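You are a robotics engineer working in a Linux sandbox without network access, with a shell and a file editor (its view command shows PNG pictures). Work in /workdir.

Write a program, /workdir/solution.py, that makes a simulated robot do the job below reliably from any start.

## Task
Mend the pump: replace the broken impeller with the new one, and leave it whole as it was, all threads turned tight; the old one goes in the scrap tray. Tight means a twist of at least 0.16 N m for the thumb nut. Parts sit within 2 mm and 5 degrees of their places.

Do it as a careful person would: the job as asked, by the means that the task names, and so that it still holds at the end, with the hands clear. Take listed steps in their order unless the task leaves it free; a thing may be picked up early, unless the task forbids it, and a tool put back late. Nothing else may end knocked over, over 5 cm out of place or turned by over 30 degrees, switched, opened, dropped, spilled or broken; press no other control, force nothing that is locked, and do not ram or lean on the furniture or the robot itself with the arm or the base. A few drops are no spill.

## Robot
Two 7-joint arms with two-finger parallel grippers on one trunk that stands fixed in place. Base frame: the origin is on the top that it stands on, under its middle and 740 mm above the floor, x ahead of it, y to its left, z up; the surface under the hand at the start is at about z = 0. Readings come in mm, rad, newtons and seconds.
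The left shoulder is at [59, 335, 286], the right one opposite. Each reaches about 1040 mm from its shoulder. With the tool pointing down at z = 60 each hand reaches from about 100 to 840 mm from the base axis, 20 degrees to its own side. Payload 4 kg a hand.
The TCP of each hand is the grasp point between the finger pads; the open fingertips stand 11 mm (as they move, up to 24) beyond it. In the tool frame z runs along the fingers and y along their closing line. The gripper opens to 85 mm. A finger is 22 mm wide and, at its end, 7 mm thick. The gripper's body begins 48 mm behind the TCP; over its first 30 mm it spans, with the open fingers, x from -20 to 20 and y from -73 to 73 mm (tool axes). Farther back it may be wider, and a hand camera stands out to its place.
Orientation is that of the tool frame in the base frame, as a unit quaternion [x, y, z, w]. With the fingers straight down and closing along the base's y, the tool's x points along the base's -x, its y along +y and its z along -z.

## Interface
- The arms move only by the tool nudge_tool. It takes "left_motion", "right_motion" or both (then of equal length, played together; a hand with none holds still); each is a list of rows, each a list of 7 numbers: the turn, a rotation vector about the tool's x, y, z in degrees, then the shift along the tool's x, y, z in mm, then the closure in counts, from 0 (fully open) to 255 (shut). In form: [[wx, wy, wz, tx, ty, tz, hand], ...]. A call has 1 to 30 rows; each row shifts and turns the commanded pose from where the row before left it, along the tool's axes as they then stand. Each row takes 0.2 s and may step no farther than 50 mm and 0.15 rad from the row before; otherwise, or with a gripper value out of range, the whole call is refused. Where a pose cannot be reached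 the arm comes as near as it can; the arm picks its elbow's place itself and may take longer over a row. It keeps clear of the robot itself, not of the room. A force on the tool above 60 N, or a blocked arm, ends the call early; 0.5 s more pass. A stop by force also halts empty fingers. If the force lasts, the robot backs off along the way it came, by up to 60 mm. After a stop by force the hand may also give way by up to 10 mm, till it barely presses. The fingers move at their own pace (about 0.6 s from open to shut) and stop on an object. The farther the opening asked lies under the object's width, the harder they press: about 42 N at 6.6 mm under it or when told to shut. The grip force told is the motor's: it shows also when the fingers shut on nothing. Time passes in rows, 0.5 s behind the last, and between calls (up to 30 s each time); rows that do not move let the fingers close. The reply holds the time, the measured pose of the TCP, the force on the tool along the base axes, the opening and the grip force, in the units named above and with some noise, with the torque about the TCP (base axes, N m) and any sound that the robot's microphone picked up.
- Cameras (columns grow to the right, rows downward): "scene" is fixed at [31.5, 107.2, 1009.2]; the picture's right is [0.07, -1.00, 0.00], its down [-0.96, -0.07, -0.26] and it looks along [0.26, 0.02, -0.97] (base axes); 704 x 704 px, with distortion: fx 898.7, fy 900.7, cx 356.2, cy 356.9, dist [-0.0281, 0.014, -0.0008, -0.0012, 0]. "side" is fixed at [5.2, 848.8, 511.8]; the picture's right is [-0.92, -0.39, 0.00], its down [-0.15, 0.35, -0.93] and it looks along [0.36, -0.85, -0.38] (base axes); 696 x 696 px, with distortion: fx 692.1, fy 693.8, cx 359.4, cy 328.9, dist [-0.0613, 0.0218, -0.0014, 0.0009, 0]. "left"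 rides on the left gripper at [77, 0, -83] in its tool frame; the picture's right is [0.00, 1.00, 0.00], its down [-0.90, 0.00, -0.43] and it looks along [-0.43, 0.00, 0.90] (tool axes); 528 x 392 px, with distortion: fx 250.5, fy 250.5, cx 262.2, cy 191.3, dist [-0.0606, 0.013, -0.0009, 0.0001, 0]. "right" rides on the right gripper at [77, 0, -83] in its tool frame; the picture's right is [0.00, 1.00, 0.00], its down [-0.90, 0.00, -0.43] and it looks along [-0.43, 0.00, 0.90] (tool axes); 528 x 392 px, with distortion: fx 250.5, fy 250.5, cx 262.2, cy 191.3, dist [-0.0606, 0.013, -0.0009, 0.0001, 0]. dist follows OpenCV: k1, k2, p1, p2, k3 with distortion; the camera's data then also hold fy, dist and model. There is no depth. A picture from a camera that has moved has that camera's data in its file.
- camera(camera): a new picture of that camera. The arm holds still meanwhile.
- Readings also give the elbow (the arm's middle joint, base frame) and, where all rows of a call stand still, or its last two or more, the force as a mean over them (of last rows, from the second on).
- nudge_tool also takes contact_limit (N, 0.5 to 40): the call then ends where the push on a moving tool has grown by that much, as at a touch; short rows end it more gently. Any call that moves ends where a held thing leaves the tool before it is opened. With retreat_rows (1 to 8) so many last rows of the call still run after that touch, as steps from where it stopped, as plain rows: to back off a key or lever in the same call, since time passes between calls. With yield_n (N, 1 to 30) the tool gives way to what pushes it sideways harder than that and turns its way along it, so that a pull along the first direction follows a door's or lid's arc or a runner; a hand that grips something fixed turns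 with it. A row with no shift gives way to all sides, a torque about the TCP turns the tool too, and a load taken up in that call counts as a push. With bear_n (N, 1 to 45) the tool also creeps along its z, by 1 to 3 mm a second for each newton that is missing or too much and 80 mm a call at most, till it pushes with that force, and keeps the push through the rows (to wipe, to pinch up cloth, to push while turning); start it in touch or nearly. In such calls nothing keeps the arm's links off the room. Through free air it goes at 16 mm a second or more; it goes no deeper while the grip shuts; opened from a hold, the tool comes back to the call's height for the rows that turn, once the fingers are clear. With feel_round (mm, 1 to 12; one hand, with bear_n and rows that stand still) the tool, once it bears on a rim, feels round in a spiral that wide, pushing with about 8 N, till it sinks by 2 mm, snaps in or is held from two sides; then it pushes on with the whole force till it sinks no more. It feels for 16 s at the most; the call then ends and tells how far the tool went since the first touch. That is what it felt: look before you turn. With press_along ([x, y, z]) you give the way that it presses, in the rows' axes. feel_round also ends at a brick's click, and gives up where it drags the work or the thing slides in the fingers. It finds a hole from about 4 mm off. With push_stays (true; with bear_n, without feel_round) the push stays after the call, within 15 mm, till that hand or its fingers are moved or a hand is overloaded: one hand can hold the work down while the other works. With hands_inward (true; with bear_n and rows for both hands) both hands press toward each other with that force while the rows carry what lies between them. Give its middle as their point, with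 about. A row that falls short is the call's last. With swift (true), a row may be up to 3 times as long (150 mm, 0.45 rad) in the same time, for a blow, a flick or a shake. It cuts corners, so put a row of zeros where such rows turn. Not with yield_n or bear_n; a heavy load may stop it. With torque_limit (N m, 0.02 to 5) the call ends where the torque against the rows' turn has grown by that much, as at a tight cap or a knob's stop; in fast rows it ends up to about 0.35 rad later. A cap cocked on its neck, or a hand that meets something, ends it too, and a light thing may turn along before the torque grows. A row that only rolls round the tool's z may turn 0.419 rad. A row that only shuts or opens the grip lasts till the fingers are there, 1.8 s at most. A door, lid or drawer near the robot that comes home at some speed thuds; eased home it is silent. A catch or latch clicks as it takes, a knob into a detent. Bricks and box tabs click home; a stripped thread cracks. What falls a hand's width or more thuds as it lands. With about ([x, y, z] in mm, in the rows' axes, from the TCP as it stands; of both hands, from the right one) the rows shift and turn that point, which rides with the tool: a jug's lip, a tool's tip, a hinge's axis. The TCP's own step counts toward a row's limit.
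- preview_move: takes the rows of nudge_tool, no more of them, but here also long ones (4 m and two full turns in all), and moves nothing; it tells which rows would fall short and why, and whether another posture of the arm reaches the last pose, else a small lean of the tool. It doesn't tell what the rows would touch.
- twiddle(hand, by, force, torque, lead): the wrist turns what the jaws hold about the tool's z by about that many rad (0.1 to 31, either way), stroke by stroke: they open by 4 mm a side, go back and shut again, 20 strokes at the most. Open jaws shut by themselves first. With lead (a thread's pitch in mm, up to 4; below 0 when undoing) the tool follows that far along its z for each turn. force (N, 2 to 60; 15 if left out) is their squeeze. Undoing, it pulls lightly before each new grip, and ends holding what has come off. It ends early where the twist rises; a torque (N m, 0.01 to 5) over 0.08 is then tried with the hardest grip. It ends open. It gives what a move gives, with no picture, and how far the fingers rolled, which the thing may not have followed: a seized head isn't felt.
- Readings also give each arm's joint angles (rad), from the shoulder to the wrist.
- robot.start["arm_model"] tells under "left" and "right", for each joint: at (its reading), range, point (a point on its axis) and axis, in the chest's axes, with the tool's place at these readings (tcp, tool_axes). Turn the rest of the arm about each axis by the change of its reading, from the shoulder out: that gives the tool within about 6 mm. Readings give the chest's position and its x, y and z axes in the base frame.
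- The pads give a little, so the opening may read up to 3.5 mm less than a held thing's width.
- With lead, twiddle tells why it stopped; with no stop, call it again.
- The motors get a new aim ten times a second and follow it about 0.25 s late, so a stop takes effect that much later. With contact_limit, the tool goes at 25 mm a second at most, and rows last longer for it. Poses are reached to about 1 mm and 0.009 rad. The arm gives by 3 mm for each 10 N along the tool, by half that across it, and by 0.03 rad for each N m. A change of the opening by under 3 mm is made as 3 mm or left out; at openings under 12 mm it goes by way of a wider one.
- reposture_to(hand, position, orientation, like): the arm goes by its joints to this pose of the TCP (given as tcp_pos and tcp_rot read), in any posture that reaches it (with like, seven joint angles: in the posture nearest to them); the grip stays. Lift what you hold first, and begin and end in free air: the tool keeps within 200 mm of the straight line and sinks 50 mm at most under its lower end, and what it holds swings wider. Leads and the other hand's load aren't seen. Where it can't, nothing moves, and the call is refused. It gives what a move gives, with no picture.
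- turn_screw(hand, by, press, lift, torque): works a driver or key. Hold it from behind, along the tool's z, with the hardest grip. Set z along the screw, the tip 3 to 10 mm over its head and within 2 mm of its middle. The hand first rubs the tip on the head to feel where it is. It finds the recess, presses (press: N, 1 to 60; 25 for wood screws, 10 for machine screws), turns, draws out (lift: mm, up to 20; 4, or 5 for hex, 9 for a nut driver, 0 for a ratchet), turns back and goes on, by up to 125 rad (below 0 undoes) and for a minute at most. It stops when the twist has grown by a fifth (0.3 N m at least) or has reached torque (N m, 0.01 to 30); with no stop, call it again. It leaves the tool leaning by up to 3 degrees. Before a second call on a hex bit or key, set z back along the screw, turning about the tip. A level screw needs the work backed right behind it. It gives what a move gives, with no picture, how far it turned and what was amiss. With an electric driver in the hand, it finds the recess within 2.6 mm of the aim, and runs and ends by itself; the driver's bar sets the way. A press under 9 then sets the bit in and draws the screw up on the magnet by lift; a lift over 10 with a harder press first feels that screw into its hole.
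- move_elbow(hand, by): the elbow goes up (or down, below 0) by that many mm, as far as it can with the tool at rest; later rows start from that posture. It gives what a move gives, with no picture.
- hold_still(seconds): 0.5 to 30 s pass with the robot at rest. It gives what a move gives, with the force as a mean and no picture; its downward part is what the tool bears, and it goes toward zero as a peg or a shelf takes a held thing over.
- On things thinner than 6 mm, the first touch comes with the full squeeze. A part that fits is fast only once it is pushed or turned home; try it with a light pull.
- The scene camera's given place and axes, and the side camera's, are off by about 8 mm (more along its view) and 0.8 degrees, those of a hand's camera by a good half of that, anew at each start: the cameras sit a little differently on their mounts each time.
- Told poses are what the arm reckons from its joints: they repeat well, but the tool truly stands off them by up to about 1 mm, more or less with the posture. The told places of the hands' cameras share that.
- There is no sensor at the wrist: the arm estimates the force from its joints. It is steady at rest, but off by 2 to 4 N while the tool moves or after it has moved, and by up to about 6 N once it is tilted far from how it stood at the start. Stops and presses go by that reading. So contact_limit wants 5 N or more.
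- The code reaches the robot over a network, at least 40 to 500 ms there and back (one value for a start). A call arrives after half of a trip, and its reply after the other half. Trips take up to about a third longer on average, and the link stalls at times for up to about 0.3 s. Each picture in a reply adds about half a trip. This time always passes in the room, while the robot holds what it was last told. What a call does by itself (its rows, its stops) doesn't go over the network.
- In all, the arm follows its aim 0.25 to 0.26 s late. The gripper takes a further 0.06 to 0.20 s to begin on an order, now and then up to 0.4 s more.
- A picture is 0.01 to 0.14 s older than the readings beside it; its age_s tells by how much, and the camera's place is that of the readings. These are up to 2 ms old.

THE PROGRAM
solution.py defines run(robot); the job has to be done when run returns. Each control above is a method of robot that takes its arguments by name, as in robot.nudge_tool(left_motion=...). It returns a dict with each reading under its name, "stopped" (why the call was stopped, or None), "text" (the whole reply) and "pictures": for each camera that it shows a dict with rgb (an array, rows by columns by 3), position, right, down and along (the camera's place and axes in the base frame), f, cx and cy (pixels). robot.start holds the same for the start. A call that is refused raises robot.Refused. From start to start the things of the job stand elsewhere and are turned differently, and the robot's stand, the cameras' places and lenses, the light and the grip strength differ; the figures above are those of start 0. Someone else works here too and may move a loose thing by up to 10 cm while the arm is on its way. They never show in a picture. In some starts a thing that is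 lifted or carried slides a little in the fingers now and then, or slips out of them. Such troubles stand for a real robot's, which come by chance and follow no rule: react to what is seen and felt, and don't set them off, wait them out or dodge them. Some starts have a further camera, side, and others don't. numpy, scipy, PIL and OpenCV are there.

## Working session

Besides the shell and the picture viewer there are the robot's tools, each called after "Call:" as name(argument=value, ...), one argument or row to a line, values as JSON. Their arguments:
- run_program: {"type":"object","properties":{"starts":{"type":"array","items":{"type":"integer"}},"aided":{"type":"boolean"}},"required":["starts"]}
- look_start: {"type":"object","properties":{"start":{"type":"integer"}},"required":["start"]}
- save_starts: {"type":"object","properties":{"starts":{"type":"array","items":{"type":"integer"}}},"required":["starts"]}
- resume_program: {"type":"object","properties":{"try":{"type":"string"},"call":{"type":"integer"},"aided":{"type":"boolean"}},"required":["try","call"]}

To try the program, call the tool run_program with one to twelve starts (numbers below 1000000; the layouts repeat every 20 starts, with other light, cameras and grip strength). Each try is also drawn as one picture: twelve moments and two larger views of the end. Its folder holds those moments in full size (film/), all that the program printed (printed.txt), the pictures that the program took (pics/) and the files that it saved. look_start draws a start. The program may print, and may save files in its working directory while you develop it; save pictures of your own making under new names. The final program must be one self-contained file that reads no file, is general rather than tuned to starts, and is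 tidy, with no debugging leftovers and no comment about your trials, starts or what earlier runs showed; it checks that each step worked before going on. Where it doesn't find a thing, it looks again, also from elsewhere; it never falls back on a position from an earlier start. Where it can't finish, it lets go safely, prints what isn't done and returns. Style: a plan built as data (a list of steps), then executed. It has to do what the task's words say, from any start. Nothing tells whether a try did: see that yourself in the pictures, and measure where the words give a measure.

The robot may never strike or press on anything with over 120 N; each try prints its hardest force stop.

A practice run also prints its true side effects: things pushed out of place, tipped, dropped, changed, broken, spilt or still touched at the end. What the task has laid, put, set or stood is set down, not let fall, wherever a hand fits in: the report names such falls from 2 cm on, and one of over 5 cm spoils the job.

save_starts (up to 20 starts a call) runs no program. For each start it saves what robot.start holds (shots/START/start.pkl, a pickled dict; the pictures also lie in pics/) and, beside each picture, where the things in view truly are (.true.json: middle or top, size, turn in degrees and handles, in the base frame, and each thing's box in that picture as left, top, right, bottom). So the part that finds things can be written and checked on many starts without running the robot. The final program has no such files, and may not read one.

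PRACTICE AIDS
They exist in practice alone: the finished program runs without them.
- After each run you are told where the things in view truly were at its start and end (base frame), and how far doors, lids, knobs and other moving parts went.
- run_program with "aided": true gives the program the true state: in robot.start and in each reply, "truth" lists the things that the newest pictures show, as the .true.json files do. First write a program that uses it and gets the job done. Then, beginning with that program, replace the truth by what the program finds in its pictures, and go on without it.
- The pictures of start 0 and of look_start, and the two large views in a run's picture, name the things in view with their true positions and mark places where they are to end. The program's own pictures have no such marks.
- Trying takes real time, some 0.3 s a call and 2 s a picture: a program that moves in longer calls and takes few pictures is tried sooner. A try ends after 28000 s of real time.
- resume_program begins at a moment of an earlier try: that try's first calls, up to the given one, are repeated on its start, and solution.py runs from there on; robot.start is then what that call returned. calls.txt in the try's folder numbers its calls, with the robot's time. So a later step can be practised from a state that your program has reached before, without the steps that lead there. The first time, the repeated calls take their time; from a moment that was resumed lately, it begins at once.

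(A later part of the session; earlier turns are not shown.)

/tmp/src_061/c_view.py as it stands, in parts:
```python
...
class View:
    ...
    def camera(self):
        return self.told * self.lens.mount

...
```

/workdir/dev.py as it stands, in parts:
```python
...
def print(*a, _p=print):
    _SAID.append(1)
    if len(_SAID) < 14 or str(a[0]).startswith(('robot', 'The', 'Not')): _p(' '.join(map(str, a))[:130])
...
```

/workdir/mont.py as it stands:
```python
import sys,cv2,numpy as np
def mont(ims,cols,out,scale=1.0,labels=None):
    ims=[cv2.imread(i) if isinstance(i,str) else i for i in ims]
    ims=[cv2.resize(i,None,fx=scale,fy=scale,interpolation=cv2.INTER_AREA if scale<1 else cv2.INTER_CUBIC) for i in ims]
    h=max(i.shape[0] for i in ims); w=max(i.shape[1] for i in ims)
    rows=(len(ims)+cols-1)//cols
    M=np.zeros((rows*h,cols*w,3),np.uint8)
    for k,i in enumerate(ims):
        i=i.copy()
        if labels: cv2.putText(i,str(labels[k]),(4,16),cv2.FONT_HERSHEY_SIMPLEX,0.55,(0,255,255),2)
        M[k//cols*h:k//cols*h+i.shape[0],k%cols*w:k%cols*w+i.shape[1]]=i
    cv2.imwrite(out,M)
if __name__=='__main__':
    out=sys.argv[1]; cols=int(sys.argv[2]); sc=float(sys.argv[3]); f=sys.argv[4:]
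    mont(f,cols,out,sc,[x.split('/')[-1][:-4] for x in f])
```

```bash
cd /workdir; cat src/e_arm.py src/f_room.py
```

```text
# ---------------------------------------------------------------- the arm
# A stance is the TCP's x, y and z, the tool's yaw, and its lean about the fingers' closing line.

UP = np.array([0, 0, 1, 0, 0])
SHUT = 255
PITCH = 1.0


def attitude(yaw, lean):
    """The tool's axes. At yaw 0 the fingers close along y, and the camera is on the robot's side."""
    turn = Rotation.from_euler('ZY', np.stack([yaw, -lean], axis=-1), degrees=True)
    return turn.as_matrix() @ np.diag([-1.0, 1.0, -1.0])


def stance_of(tool):
    yaw = np.degrees(np.arctan2(-tool.axes[0, 1], tool.axes[1, 1]))
    ahead, _, up = tool.axes[:, 2] @ rot('z', yaw)
    return np.r_[tool.pos, yaw, np.degrees(np.arctan2(ahead, -up))]


def tool_of(stance):
    return Pose(stance[:3], attitude(*stance[3:]))


def between(way, climb=15):
    """Stances along a way, one for each row."""
    stances = []
    for start, end in zip(way, way[1:]):
        change = end - start
        count = max(np.linalg.norm(change[:2]) / 40, abs(change[2]) / climb, np.linalg.norm(change[3:]) / 8)
        stances.extend(np.linspace(start, end, int(count) + 2)[1:])
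    return np.array(stances)


class Arm:
    def __init__(self, robot, side):
        self.robot, self.side, self.closure = robot, side, 0
        self.outward = 1 if side == 'left' else -1
        joints = robot.start['arm_model'][side]
        self.shoulder = np.add(robot.start['chest position'], joints['point'][1])
        self.rest = np.r_[self.shoulder[:2] + (210, 105 * self.outward), 410, 120 * self.outward, 0]
        self.read(robot.start)

    def read(self, reply):
        axes = Rotation.from_quat(reply[f'{self.side}_tcp_rot']).as_matrix()
        self.tool = Pose(reply[f'{self.side}_tcp_pos'], axes)
        self.stance = self.unwound(stance_of(self.tool))
        self.width = reply[f'{self.side}_grip_width']
        self.wound_up = abs(reply[f'{self.side}_joint angles'][0]) > 2.2
        self.stopped = reply['stopped'] or ''
        self.gripping = self.closure == SHUT and self.width > 8 and 'left the tool' not in self.stopped

    def heading(self, stances):
        return np.degrees(np.arctan2(stances[..., 1] - self.shoulder[1], stances[..., 0] - self.shoulder[0]))

    def wrist_roll(self, stances):
        """The hand's yaw against the arm's heading, from the middle of the wrist's range."""
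        return stances[..., 3] - self.heading(stances) - 154 * self.outward

    def unwound(self, stances):
        """The same stances, each with its yaw counted within the wrist's range."""
        stances = np.array(stances, float)
        stances[..., 3] -= 360 * np.round(self.wrist_roll(stances) / 360)
        return stances

    def reaches(self, stances):
        wrists = stances[:, :3] - 310 * attitude(stances[:, 3], stances[:, 4])[..., 2]
        stretch = np.linalg.norm(wrists - self.shoulder, axis=1)
        from_other_arm = np.linalg.norm(wrists[:, :2] - self.shoulder[:2] * (1, -1), axis=1)
        return (stretch > 266) & (stretch < 715) & (from_other_arm > 150) & (np.abs(self.wrist_roll(stances)) < 146)

    def play(self, rows, **limits):
        motion = [[float(value) for value in row] for row in rows]
        self.read(self.robot.nudge_tool(**{f'{self.side}_motion': motion}, **limits))
        if self.closure == SHUT and not self.gripping:
            raise Trouble('the fingers are empty')
        if self.stopped and not limits:
            raise Trouble(self.stopped)

    def move(self, *way, climb=15, **limits):
        stances = between([self.stance, *way], climb)
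        for first in range(0, len(stances), 30):
            tool, rows = self.tool, []
            for stance in stances[first:first + 30]:
                step = tool.inverse() * tool_of(stance)
                shift = np.round(step.pos, 1)
                turn = np.round(Rotation.from_matrix(step.axes).as_rotvec(degrees=True), 1)
                rows.append([*turn, *shift, self.closure])
                tool = tool * Pose().nudged(shift, turn)
            self.play(rows, **limits)
            if self.stopped:
                return
            if np.linalg.norm(self.tool.pos - tool.pos) > 12:
                raise Trouble('the arm falls short')

    def settle(self, goal):
        """Go to a stance close by, as exactly as the arm can."""
        for _ in range(4):
            self.move(goal, climb=5)
            error = np.abs(self.stance - goal)
            if np.hypot(*error[:2]) < 0.35 and error[2] < 1 and error[3:].max() < 0.4:
                return
        if error.max() > 3:
            raise Trouble('the arm falls short')

    def lower(self, goal, push=6, climb=2):
        """Go down until there, or until something is felt twice; tells how far above the goal that is."""
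        for _ in range(4):
            before = self.stance[2]
            self.move(goal, climb=climb, contact_limit=push)
            if not self.stopped or before - self.stance[2] < 1:
                break
        return self.stance[2] - goal[2]

    def swing(self, stance):
        """Rise as far as the arm will; then go by the joints to a stance high in the air, elbow up."""
        stance = self.unwound(stance)
        with suppress(Trouble):
            self.move(self.stance + UP * (stance[2] - self.stance[2]), climb=25)
        heading, roll = (-self.outward * np.radians([self.heading(stance), self.wrist_roll(stance)])).tolist()
        try:
            self.read(self.robot.reposture_to(
                hand=self.side, position=stance[:3].tolist(), like=[heading, 0.25, 0, 1.4, 0, 1.5, roll + 0.4],
                orientation=Rotation.from_matrix(tool_of(stance).axes).as_quat().tolist()))
        except self.robot.Refused:
            self.move(stance)

    def draw_back(self):
        """Draw the open hand back along its fingers, and take it to its rest."""
        self.move(self.stance - 70 * np.r_[self.tool.axes[:, 2], 0, 0])
        try:
            self.move(self.rest, climb=25)
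        except Trouble:
            self.swing(self.rest)

    def open(self, opening):
        self.closure = round((85 - opening) * 3)
        self.play([[0] * 6 + [self.closure]])

    def shut(self):
        self.closure = SHUT
        self.play([[0] * 6 + [SHUT]])

    def snatch(self):
        """Shut the fingers while the hand is already on its way up."""
        steps = [(0.5, self.closure)] * 2 + [(0.5, SHUT)] * 5 + [(2, SHUT)] * 2
        self.closure = SHUT
        self.play([[0, 0, 0, 0, 0, -step, closure] for step, closure in steps])

    def roll(self, angle, lead=0.0, press=0.0, **limits):
        """Roll clockwise (below 0: back), going press mm deeper at once and lead mm with each turn."""
        count = int(abs(angle) / 8.3) + 1
        depths = np.round(np.r_[0, press + np.linspace(0, lead * angle / 360, count + 1)[1:]], 1)
        self.play([[0, 0, round(angle / count, 1), 0, 0, step, self.closure] for step in np.diff(depths)], **limits)

    def twiddle(self, angle, torque):
        """Turn clockwise by this angle at most, and let go. Tells whether the torque was reached."""
        self.read(self.robot.twiddle(hand=self.side, by=float(np.radians(angle)), lead=PITCH, force=25, torque=torque))
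        self.closure, self.gripping = round((85 - self.width) * 3), False
        return 'rose to the torque' in self.stopped


# ---------------------------------------------------------------- room to move

CELL = 2.5
FLOOR = np.stack(np.meshgrid(np.arange(-100, 600, CELL), np.arange(-480, 420, CELL), [0.0], indexing='ij'),
                 axis=-1)[:, :, 0]
BACK = 460                  # what stands beyond this x is taken to be as tall as a leaflet
CLUTTER_TOP, LEAFLET_TOP = 45, 275
SHOULDER = np.array([60, 330])
ROBOT = [cylinder(55, 0, 60), cylinder(40, 0, 105, (45, 0)), cylinder(27, 0, 999),
         cylinder(50, 0, 999, SHOULDER), cylinder(50, 0, 999, SHOULDER * (1, -1))]


def cell_of(points):
    cells = np.round((points[..., :2] - FLOOR[0, 0, :2]) / CELL).astype(int)
    return tuple(np.moveaxis(np.clip(cells, 0, np.array(FLOOR.shape[:2]) - 1), -1, 0))


def footprint(solid, grow=0):
    mask = np.zeros(FLOOR.shape[:2], np.uint8)
    cv2.fillConvexPoly(mask, cv2.convexHull(np.stack(cell_of(solid)[::-1], axis=1).astype(np.int32)), 1)
    return cv2.dilate(mask, cv2.getStructuringElement(cv2.MORPH_ELLIPSE, (2 * grow + 1,) * 2)) > 0


def bare_mat(view):
    """The cells of the floor that a view shows, from well above, as bare mat."""
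    rays = FLOOR - view.camera.pos
    steep = np.hypot(rays[..., 0], rays[..., 1]) < -1.1 * rays[..., 2]
    pixels = view.project(FLOOR[steep])
    bare = np.zeros_like(steep)
    bare[steep] = view.shows(pixels) & view.at(ndimage.binary_opening(view.share('mat') > 0.5, iterations=3), pixels)
    return bare


def hand_balls(opening):
    """Balls (x, y, z, radius) that hold the hand, its camera and the wrist, in the tool frame."""
    tip, half = fingertip(opening), opening / 2
    finger = [(5, half + 3, tip - 5, 6), (5, half + 6, tip - 18, 8), (3, half + 11, tip - 32, 12),
              (3, half + 17, tip - 48, 15), (9, 55 + half / 4, -62, 10), (9, 58, -95, 11), (6, 28, -70, 20)]
    fingers = np.concatenate([np.multiply(finger, (x, y, 1, 1)) for x in (1, -1) for y in (1, -1)])
    return np.r_[fingers, [(0, 0, -105, 42), (0, 0, -160, 46), (0, 0, -220, 50),
                           (84, 0, -93, 34), (50, 0, -180, 36)]]


class Room:
    """What stands on the table, as a map of heights."""

    def __init__(self, bare, solids):
        heights = np.where(bare, 0, np.where(FLOOR[..., 0] > BACK, LEAFLET_TOP, CLUTTER_TOP))
        for solid in ROBOT + solids:
            heights = np.maximum(heights, footprint(solid) * int(np.ceil(solid[:, 2].max())))
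        self.levels = [(top, CELL * (ndimage.distance_transform_edt(heights < top) - 0.5))
                       for top in np.unique(heights[heights > 0])]

    def gap(self, centres, radii):
        """For each set of balls, how near it comes to anything."""
        cells = cell_of(centres)
        gaps = [np.hypot(np.maximum(distance[cells], 0), np.maximum(centres[..., 2] - top, 0))
                for top, distance in self.levels]
        return (np.min(gaps, axis=0) - radii).min(axis=-1)

    def hand_gap(self, stances, opening):
        balls = hand_balls(opening)
        turned = np.einsum('sij,bj->sbi', attitude(stances[:, 3], stances[:, 4]), balls[:, :3])
        return self.gap(stances[:, None, :3] + turned, balls[:, 3])

    def solids_gap(self, solids, shifts):
        """The gap round these solids if they stand on the floor, for each shift of them."""
        middles = np.array([solid.mean(axis=0) * (1, 1, 0) for solid in solids])
        radii = [np.linalg.norm((solid - middle)[:, :2], axis=1).max() for solid, middle in zip(solids, middles)]
        return self.gap(shifts[:, None] + middles, np.array(radii))
```

```bash
cd /workdir; P=runs/061_start251/pics; python mont.py v/a.png 4 0.6 $P/{032,107,249,282,314,320,322,324,332,334,336,341,344,351,355,359}_right.png; python mont.py v/b.png 4 0.6 $P/{731,735,739,742,747,751,753,760,764,768,771,778,781,1388,1390,1393}_right.png
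```

```text
(no output)
```

View /workdir/v/a.png

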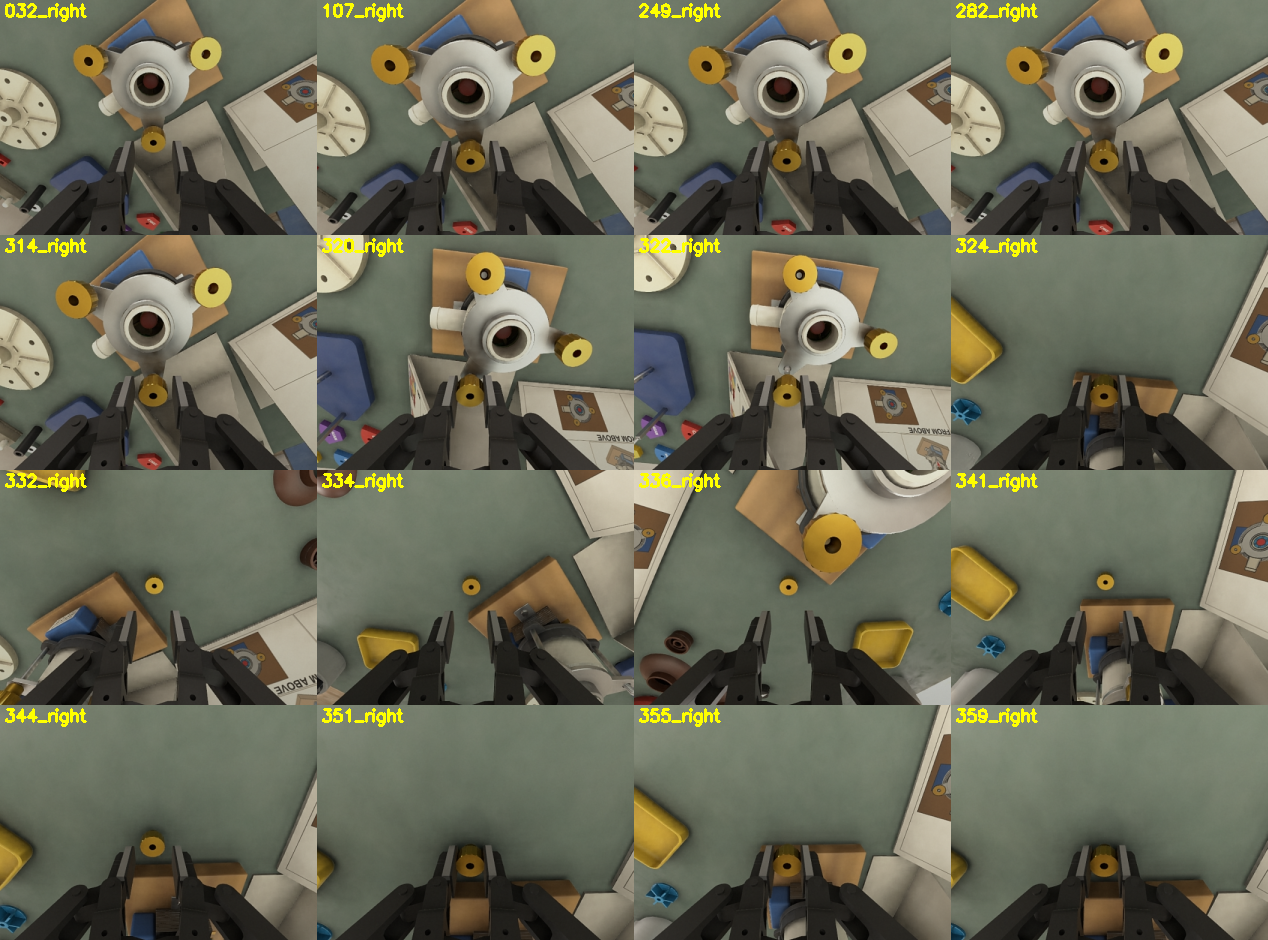

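View /workdir/v/b.png

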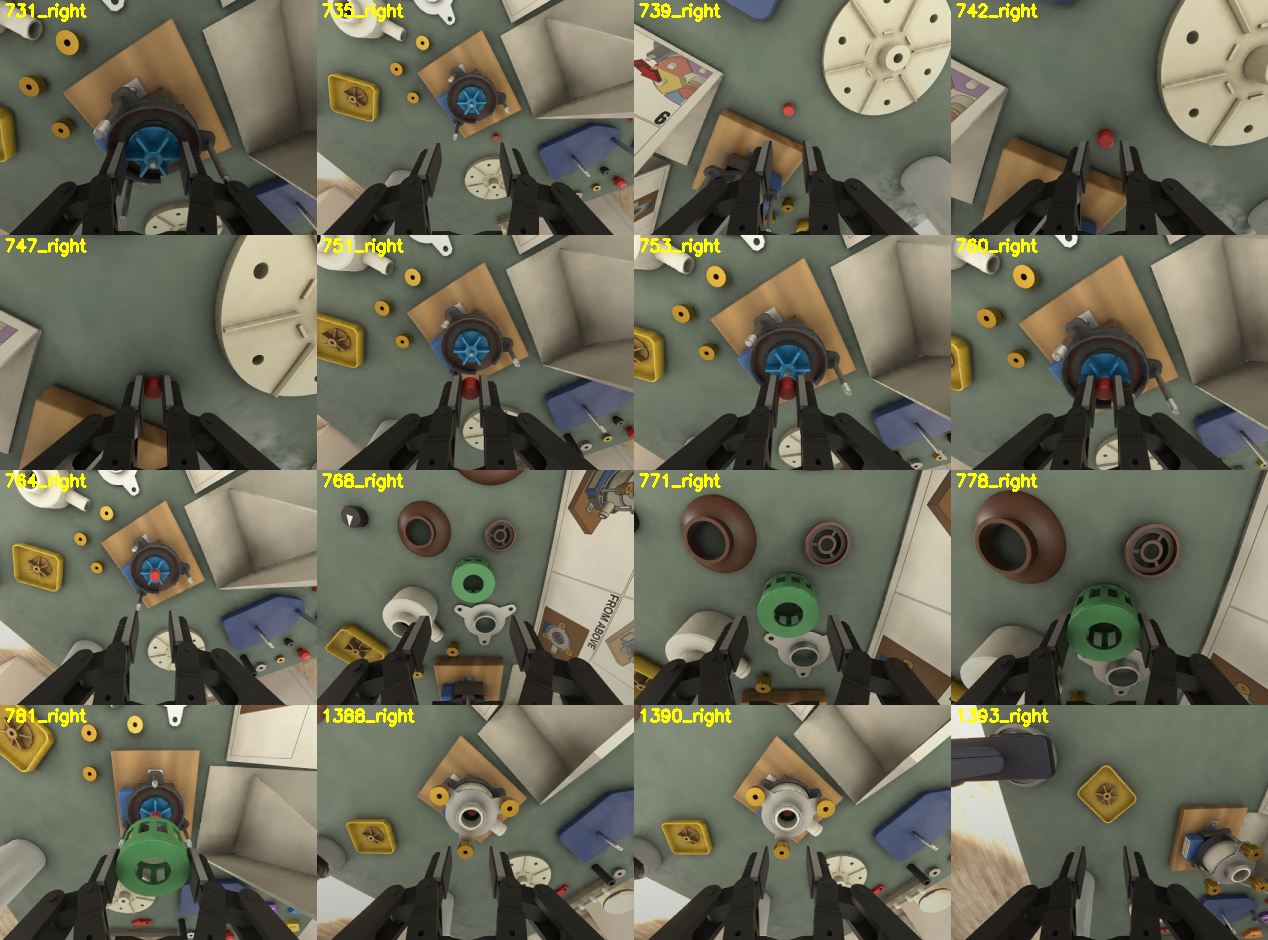

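```bash
cd /workdir; P=runs/061_start253; cat $P/printed.txt; ls $P/pics | grep png | sed 's/_.*//' | sort -n | uniq | tr '\n' ' '; echo; awk '{print $1,$2,$4}' $P/calls.txt | grep -v -E "nudge_tool|camera"; grep -v -E "^[0-9]+ [0-9.]+ s [a-z_]+$" $P/calls.txt | head; cat rs.sh; cat mk.sh
```

```text
Could not put on the clamp ring: stopped in row 1 (right hand): the force on the tool passed its limit at 60 N (the readings are from after the stop); the commanded pose is now the measured one
The pump is mended.
000 008 011 013 016 018 021 023 028 032 080 119 124 126 128 133 137 141 144 180 206 208 210 215 219 221 224 260 282 284 286 290 295 297 301 304 308 310 312 316 321 323 327 330 334 336 338 343 347 349 353 356 363 365 368 372 376 378 382 385 392 394 397 401 405 409 412 419 421 423 426 430 434 436 439 443 446 448 457 461 465 468 473 476 478 483 488 492 495 502 505 507 514 518 523 526 533 536 538 542 546 548 553 556 568 570 572 577 580 584 587 589 596 600 604 607 615 618 620 626 656 676 678 681 688 691 693 698 728 746 748 751 758 761 763 767 797 823 825 828 840 843 856 859 871 874 888 891 900 903 916 918 920 922 923 
4 13.9 reposture_to
510 1095.1 reposture_to
767 1763.6 twiddle
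769 1779.5 twiddle
784 1822.6 twiddle
799 1863.8 twiddle
813 1907.8 twiddle
815 1923.0 twiddle
827 1958.8 twiddle
842 2009.1 twiddle
#!/bin/bash
# rs.sh RUN N PART "THEN steps"
./mk.sh dev "RESUME='/workdir/runs/$1/state_$(printf %04d $2).pkl'; RESUME_PART='$3'; THEN=[$4]"
echo call $(( $2 + $(awk -v a=$2 '/DROP/{n=substr($2,2)+0; if(n<a) c++} END{print c+0}' runs/$1/trace.txt) ))
#!/bin/bash
# mk.sh [dev] [extra line]
cd /workdir; cat src/[a-i]_*.py > solution.py
if [ "$1" = dev ]; then cat dev.py >> solution.py; [ -n "$2" ] && echo "$2" >> solution.py; fi
python -c "import ast;ast.parse(open('/workdir/solution.py').read())" && wc -l solution.py
```

```bash
cd /workdir; P=runs/061_start253/pics; python mont.py v/a.png 4 0.6 $P/{542,546,548,553,556,568,570,572,577,580,584,587,589,596,600,604}_right.png; sed -n 485,530p runs/061_start253/calls.txt | tr '\n' ';'
```

```text
485 1048.4 s nudge_tool;486 1050.0 s nudge_tool;487 1050.3 s camera;488 1051.9 s nudge_tool;489 1053.6 s nudge_tool;490 1056.0 s nudge_tool;491 1056.3 s camera;492 1061.7 s nudge_tool;493 1061.9 s camera;494 1063.9 s nudge_tool;495 1065.2 s nudge_tool;496 1070.9 s nudge_tool;497 1071.3 s camera;498 1073.0 s nudge_tool;499 1075.5 s nudge_tool;500 1075.8 s camera;501 1077.3 s nudge_tool;502 1078.3 s nudge_tool;503 1079.3 s nudge_tool;504 1080.4 s nudge_tool;505 1082.8 s nudge_tool;506 1084.0 s nudge_tool;507 1085.2 s nudge_tool;508 1089.8 s nudge_tool;509 1092.7 s nudge_tool;510 1095.1 s reposture_to;511 1100.6 s nudge_tool;512 1101.0 s camera;513 1107.1 s nudge_tool;514 1107.4 s camera;515 1113.5 s nudge_tool;516 1113.8 s camera;517 1121.4 s nudge_tool;518 1122.6 s nudge_tool;519 1127.9 s nudge_tool;520 1128.2 s camera;521 1129.9 s nudge_tool;522 1132.3 s nudge_tool;523 1132.7 s camera;524 1134.2 s nudge_tool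;525 1136.5 s nudge_tool;526 1138.4 s nudge_tool;527 1138.8 s camera;528 1140.2 s nudge_tool;529 1144.3 s nudge_tool;530 1144.6 s camera;
```

View /workdir/v/a.png

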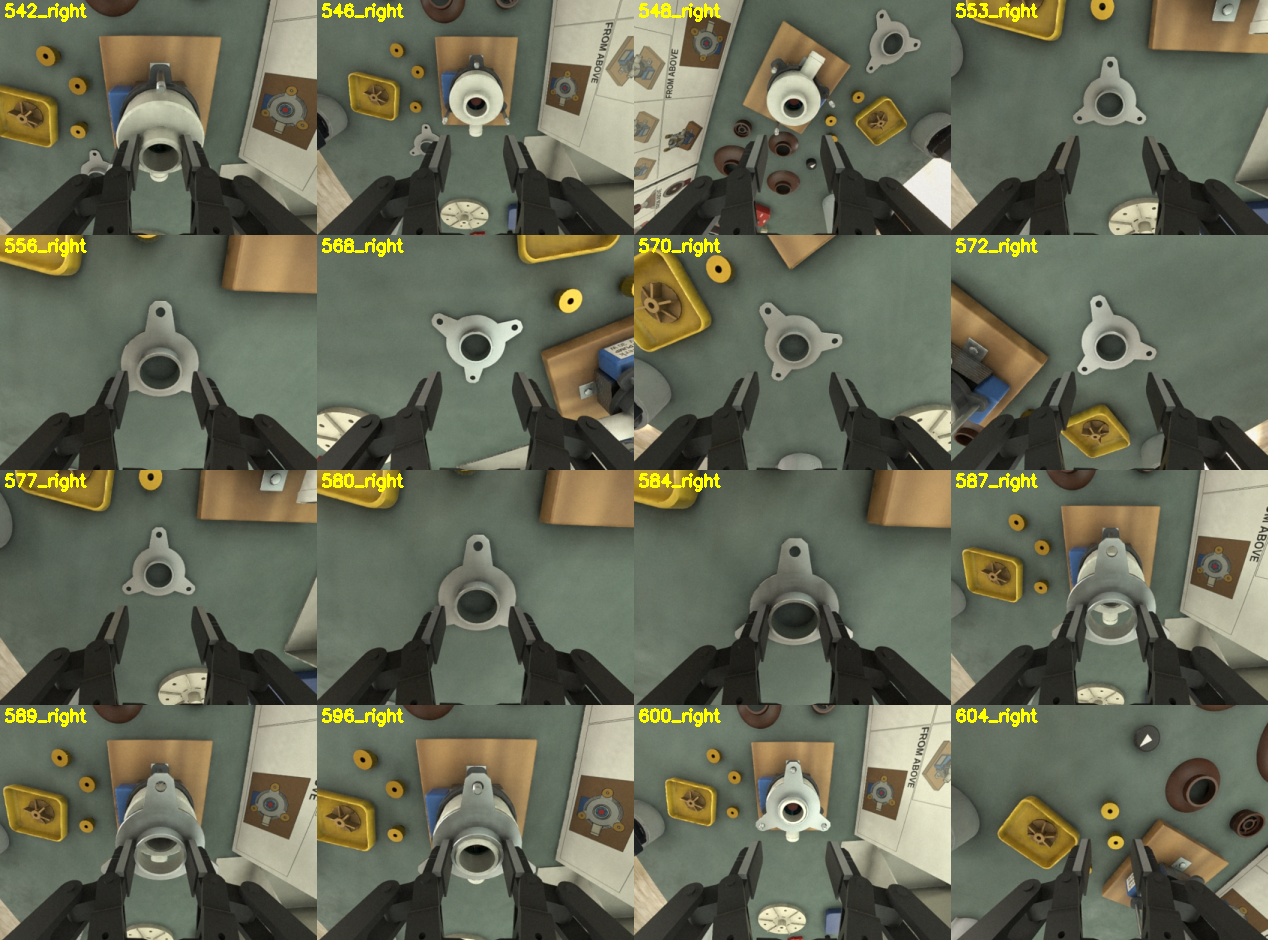

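```bash
cd /workdir; cp solution.py /tmp/solution_061.py; cat > solution.py <<'EOF'
import numpy as np
from PIL import Image
def show(tag, r):
    print(tag, r['right_tcp_pos'], r['right_tcp_rot'], 'F', r['right_contact_force'], 'T', r['right_torque'], 'w', r['right_grip_width'], r['right_finger_force'], r['stopped'])
def run(robot):
    show('start', robot.start)
    print(robot.start['text'][:900])
    p = robot.camera(camera='right')
    show('cam', p)
    r = robot.nudge_tool(right_motion=[[0,0,0,0,0,0,255]])
    show('shut', r)
    p = robot.camera(camera='right')
    show('cam', p)
EOF
```

```text
(no output)
```

Call:
resume_program(
  try="061_start253",
  call=505,
)

```text
start 253: the program crashed; ended at 1083 s after 1 calls; force stops 0; side effects: none; picture: runs/062_start253/film.png
truly, at the start (base frame, mm): pump motor middle [355.0, 46.0, 61.0], turned -94.0 degrees; new impeller middle [389.0, -127.0, 8.0], turned 38.0 degrees; coin trap middle [355.0, 46.0, 86.0], turned -94.0 degrees; pump housing middle [354.0, 30.0, 97.0], turned -94.0 degrees; clamp ring middle [356.0, 58.0, 116.0], turned -94.0 degrees; lock cap middle [355.0, 46.0, 94.0], turned -94.0 degrees; thumb nut middle [397.0, 18.0, 123.0], turned -94.0 degrees; thumb nut middle [359.0, 97.0, 123.0], turned -94.0 degrees; thumb nut middle [309.0, 24.0, 123.0], turned -94.0 degrees; broken impeller middle [355.0, 46.0, 79.0], turned -94.0 degrees; scrap tray top [145.0, 36.0, 4.0], turned -109.0 degrees; pump leaflet middle [589.0, 140.0, 133.0], turned -90.0 degrees; crown middle [415.0, 190.0, 9.0], turned -90.0 degrees; large tier middle [400.0, 310.0, 13.0], turned -90.0 degrees; prize wheel leaflet middle [675.0, -187.0, 133.0], turned 0.0 degrees; small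 tier middle [310.0, 195.0, 12.0], turned -90.0 degrees
truly, at the end (base frame, mm): pump motor middle [356.0, 46.0, 61.0], turned -94.0 degrees; new impeller middle [356.0, 46.0, 79.0], turned -36.0 degrees; coin trap middle [356.0, 47.0, 86.0], turned -94.0 degrees; pump housing middle [355.0, 31.0, 97.0], turned -94.0 degrees; clamp ring middle [231.0, -88.0, 8.0], turned -94.0 degrees; lock cap middle [356.0, 46.0, 94.0], turned -94.0 degrees; thumb nut middle [250.0, 80.0, 11.0], turned 77.0 degrees; thumb nut middle [229.0, 10.0, 11.0], turned 79.0 degrees; thumb nut middle [220.0, 120.0, 11.0], turned 49.0 degrees; broken impeller middle [147.0, 37.0, 12.0], turned -150.0 degrees; scrap tray top [145.0, 36.0, 4.0], turned -109.0 degrees; scrap tray middle [145.0, 36.0, 11.0], turned -109.0 degrees; wheel disc middle [290.0, -395.0, 16.0], turned 14.0 degrees; small tier middle [310.0, 195.0, 12.0], turned -90.0 degrees; switch knob middle [220.0, 215.0, 9.0], turned -20.0 degrees; crown middle [415.0, 190.0, 9.0], turned -90.0 degrees
start [230.1, -99.3, 26.3] [0.732, 0.681, 0.002, -0.002] F [0.2, -1.7, 0.2] T [0.3, 0.08, 0.14] w 52.0 0.1 None
clock: 1082.8
left_tcp_pos: [268.1, 439.9, 409.9]
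left_tcp_rot: [0.866, -0.501, 0.001, -0.002]
left_contact_force: [0.3, -1.0, 0.0]
left_torque: [0.07, 0.27, -0.04]
left_grip_width: 85.2
left_finger_force: 0.1
left_joint angles: [-0.867, -0.192, -0.281, 1.688, -0.054, 1.635, 1.637]
left_elbow: [3.0, 271.0, 699.2]
right_tcp_pos: [230.1, -99.3, 26.3]
right_tcp_rot: [0.732, 0.681, 0.002, -0.002]
right_contact_force: [0.2, -1.7, 0.2]
right_torque: [0.3, 0.08, 0.14]
right_grip_width: 52.0
right_finger_force: 0.1
right_joint angles: [0.819, 0.562, -0.143, 2.379, 0.349, 0.215, 0.218]
right_elbow: [217.0, -170.8, 642.0]
right joints allow a turn about the tool's z of: [4.887, -3.84]
chest position: [0.1, 0.1, 285.7]
chest axes: [[1.0, 0.0, 0.0], [0.0, 1.0, 0.0], [0.0, 0.0, 1.0]]
Traceback (most recent call last):
  File "solution.py", line 9, in run
    show('cam', p)
    ~~~~^^^^^^^^^^
  File "solution.py", line 4, in show
    print(tag, r['right_tcp_pos'], r['right_tcp_rot'], 'F', r['right_contact_force'], 'T', r['right_torque'], 'w', r['right_grip_width'], r['right_finger_force'], r['stopped'])
               ~^^^^^^^^^^^^^^^^^
KeyError: 'right_tcp_pos'
```

```bash
cd /workdir; ./mk.sh; cmp solution.py /tmp/solution_061.py && echo restored; ls runs | tail -2
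```

```text
1639 solution.py
restored
061_start255
062_start253
```

```bash
cd /workdir; cat > solution.py <<'EOF'
import numpy as np
def show(tag, r):
    print(tag, r['right_tcp_pos'], r['right_tcp_rot'], 'F', r['right_contact_force'], 'T', r['right_torque'], 'w', r['right_grip_width'], r['right_finger_force'], r['stopped'], r['right_joint angles'])
def run(robot):
    show('start', robot.start)
    r = robot.nudge_tool(right_motion=[[0,0,0,0,0,0,255]])
    show('shut', r)
    robot.camera(camera='right')
    show('hold', robot.hold_still(seconds=1))
EOF
```

```text
(no output)
```

Call:
resume_program(
  try="061_start253",
  call=505,
)

```text
start 253: the program ran to its end; ended at 1086 s after 3 calls; force stops 1, the hardest at 60 N; side effects: dp clamp is still touched; picture: runs/063_start253/film.png
truly, at the start (base frame, mm): pump motor middle [355.0, 46.0, 61.0], turned -94.0 degrees; new impeller middle [389.0, -127.0, 8.0], turned 38.0 degrees; coin trap middle [355.0, 46.0, 86.0], turned -94.0 degrees; pump housing middle [354.0, 30.0, 97.0], turned -94.0 degrees; clamp ring middle [356.0, 58.0, 116.0], turned -94.0 degrees; lock cap middle [355.0, 46.0, 94.0], turned -94.0 degrees; thumb nut middle [397.0, 18.0, 123.0], turned -94.0 degrees; thumb nut middle [359.0, 97.0, 123.0], turned -94.0 degrees; thumb nut middle [309.0, 24.0, 123.0], turned -94.0 degrees; broken impeller middle [355.0, 46.0, 79.0], turned -94.0 degrees; scrap tray top [145.0, 36.0, 4.0], turned -109.0 degrees; pump leaflet middle [589.0, 140.0, 133.0], turned -90.0 degrees; crown middle [415.0, 190.0, 9.0], turned -90.0 degrees; large tier middle [400.0, 310.0, 13.0], turned -90.0 degrees; prize wheel leaflet middle [675.0, -187.0, 133.0], turned 0.0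 degrees; small tier middle [310.0, 195.0, 12.0], turned -90.0 degrees
truly, at the end (base frame, mm): pump motor middle [356.0, 46.0, 61.0], turned -94.0 degrees; new impeller middle [356.0, 46.0, 79.0], turned -36.0 degrees; coin trap middle [356.0, 47.0, 86.0], turned -94.0 degrees; pump housing middle [355.0, 31.0, 97.0], turned -94.0 degrees; clamp ring middle [231.0, -88.0, 8.0], turned -94.0 degrees; lock cap middle [356.0, 46.0, 94.0], turned -94.0 degrees; thumb nut middle [250.0, 80.0, 11.0], turned 77.0 degrees; thumb nut middle [229.0, 10.0, 11.0], turned 79.0 degrees; thumb nut middle [220.0, 120.0, 11.0], turned 49.0 degrees; broken impeller middle [147.0, 37.0, 12.0], turned -150.0 degrees; scrap tray top [145.0, 36.0, 4.0], turned -109.0 degrees; scrap tray middle [145.0, 36.0, 11.0], turned -109.0 degrees; wheel disc middle [290.0, -395.0, 16.0], turned 14.0 degrees; small tier middle [310.0, 195.0, 12.0], turned -90.0 degrees; switch knob middle [220.0, 215.0, 9.0], turned -20.0 degrees; crown middle [415.0, 190.0, 9.0], turned -90.0 degrees
start [230.1, -99.3, 26.3] [0.732, 0.681, 0.002, -0.002] F [0.2, -1.7, 0.2] T [0.3, 0.08, 0.14] w 52.0 0.1 None [0.819, 0.562, -0.143, 2.379, 0.349, 0.215, 0.218]
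shut [230.2, -99.8, 27.3] [0.733, 0.681, 0.0, -0.001] F [-0.7, -2.1, 0.3] T [0.24, -0.1, 0.06] w 49.2 0.1 stopped in row 1 (right hand): the force on the tool passed its limit at 60 N (the readings are from after the stop); the commanded pose is now the measured one [0.819, 0.56, -0.145, 2.377, 0.347, 0.222, 0.218]
hold [230.2, -99.7, 27.1] [0.733, 0.681, 0.0, -0.001] F [-0.8, -0.6, -0.1] T [0.18, -0.06, 0.0] w 40.8 2.5 None [0.819, 0.56, -0.143, 2.375, 0.347, 0.222, 0.216]
```

```bash
cd /workdir; ./mk.sh; cmp solution.py /tmp/solution_061.py && echo restored; ls runs | tail -2
```

```text
1639 solution.py
restored
062_start253
063_start253
```

```bash
cd /workdir; grep -H "passed its limit" runs/0{2,3,4,5,6}*/printed.txt | cut -c1-170; echo; ls -d runs/0{3,4,5,6}* | wc -l; grep -h -i "shut" runs/058_start23{2,3}/trace.txt | head -12 | cut -c1-220
```

```text
runs/033_start116/printed.txt:1322 Could not get the hand free: stopped in row 30 (left hand): the force on the tool passed its limit at 60 N (the readings are from after
runs/048_start212/printed.txt:1341 Could not put things right: stopped in row 16 (right hand): the force on the tool passed its limit at 60 N (the readings are from after
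runs/061_start253/printed.txt:Could not put on the clamp ring: stopped in row 1 (right hand): the force on the tool passed its limit at 60 N (the readings are from after 
runs/063_start253/printed.txt:shut [230.2, -99.8, 27.3] [0.733, 0.681, 0.0, -0.001] F [-0.7, -2.1, 0.3] T [0.24, -0.1, 0.06] w 49.2 0.1 stopped in row 1 (right hand): the

99
```

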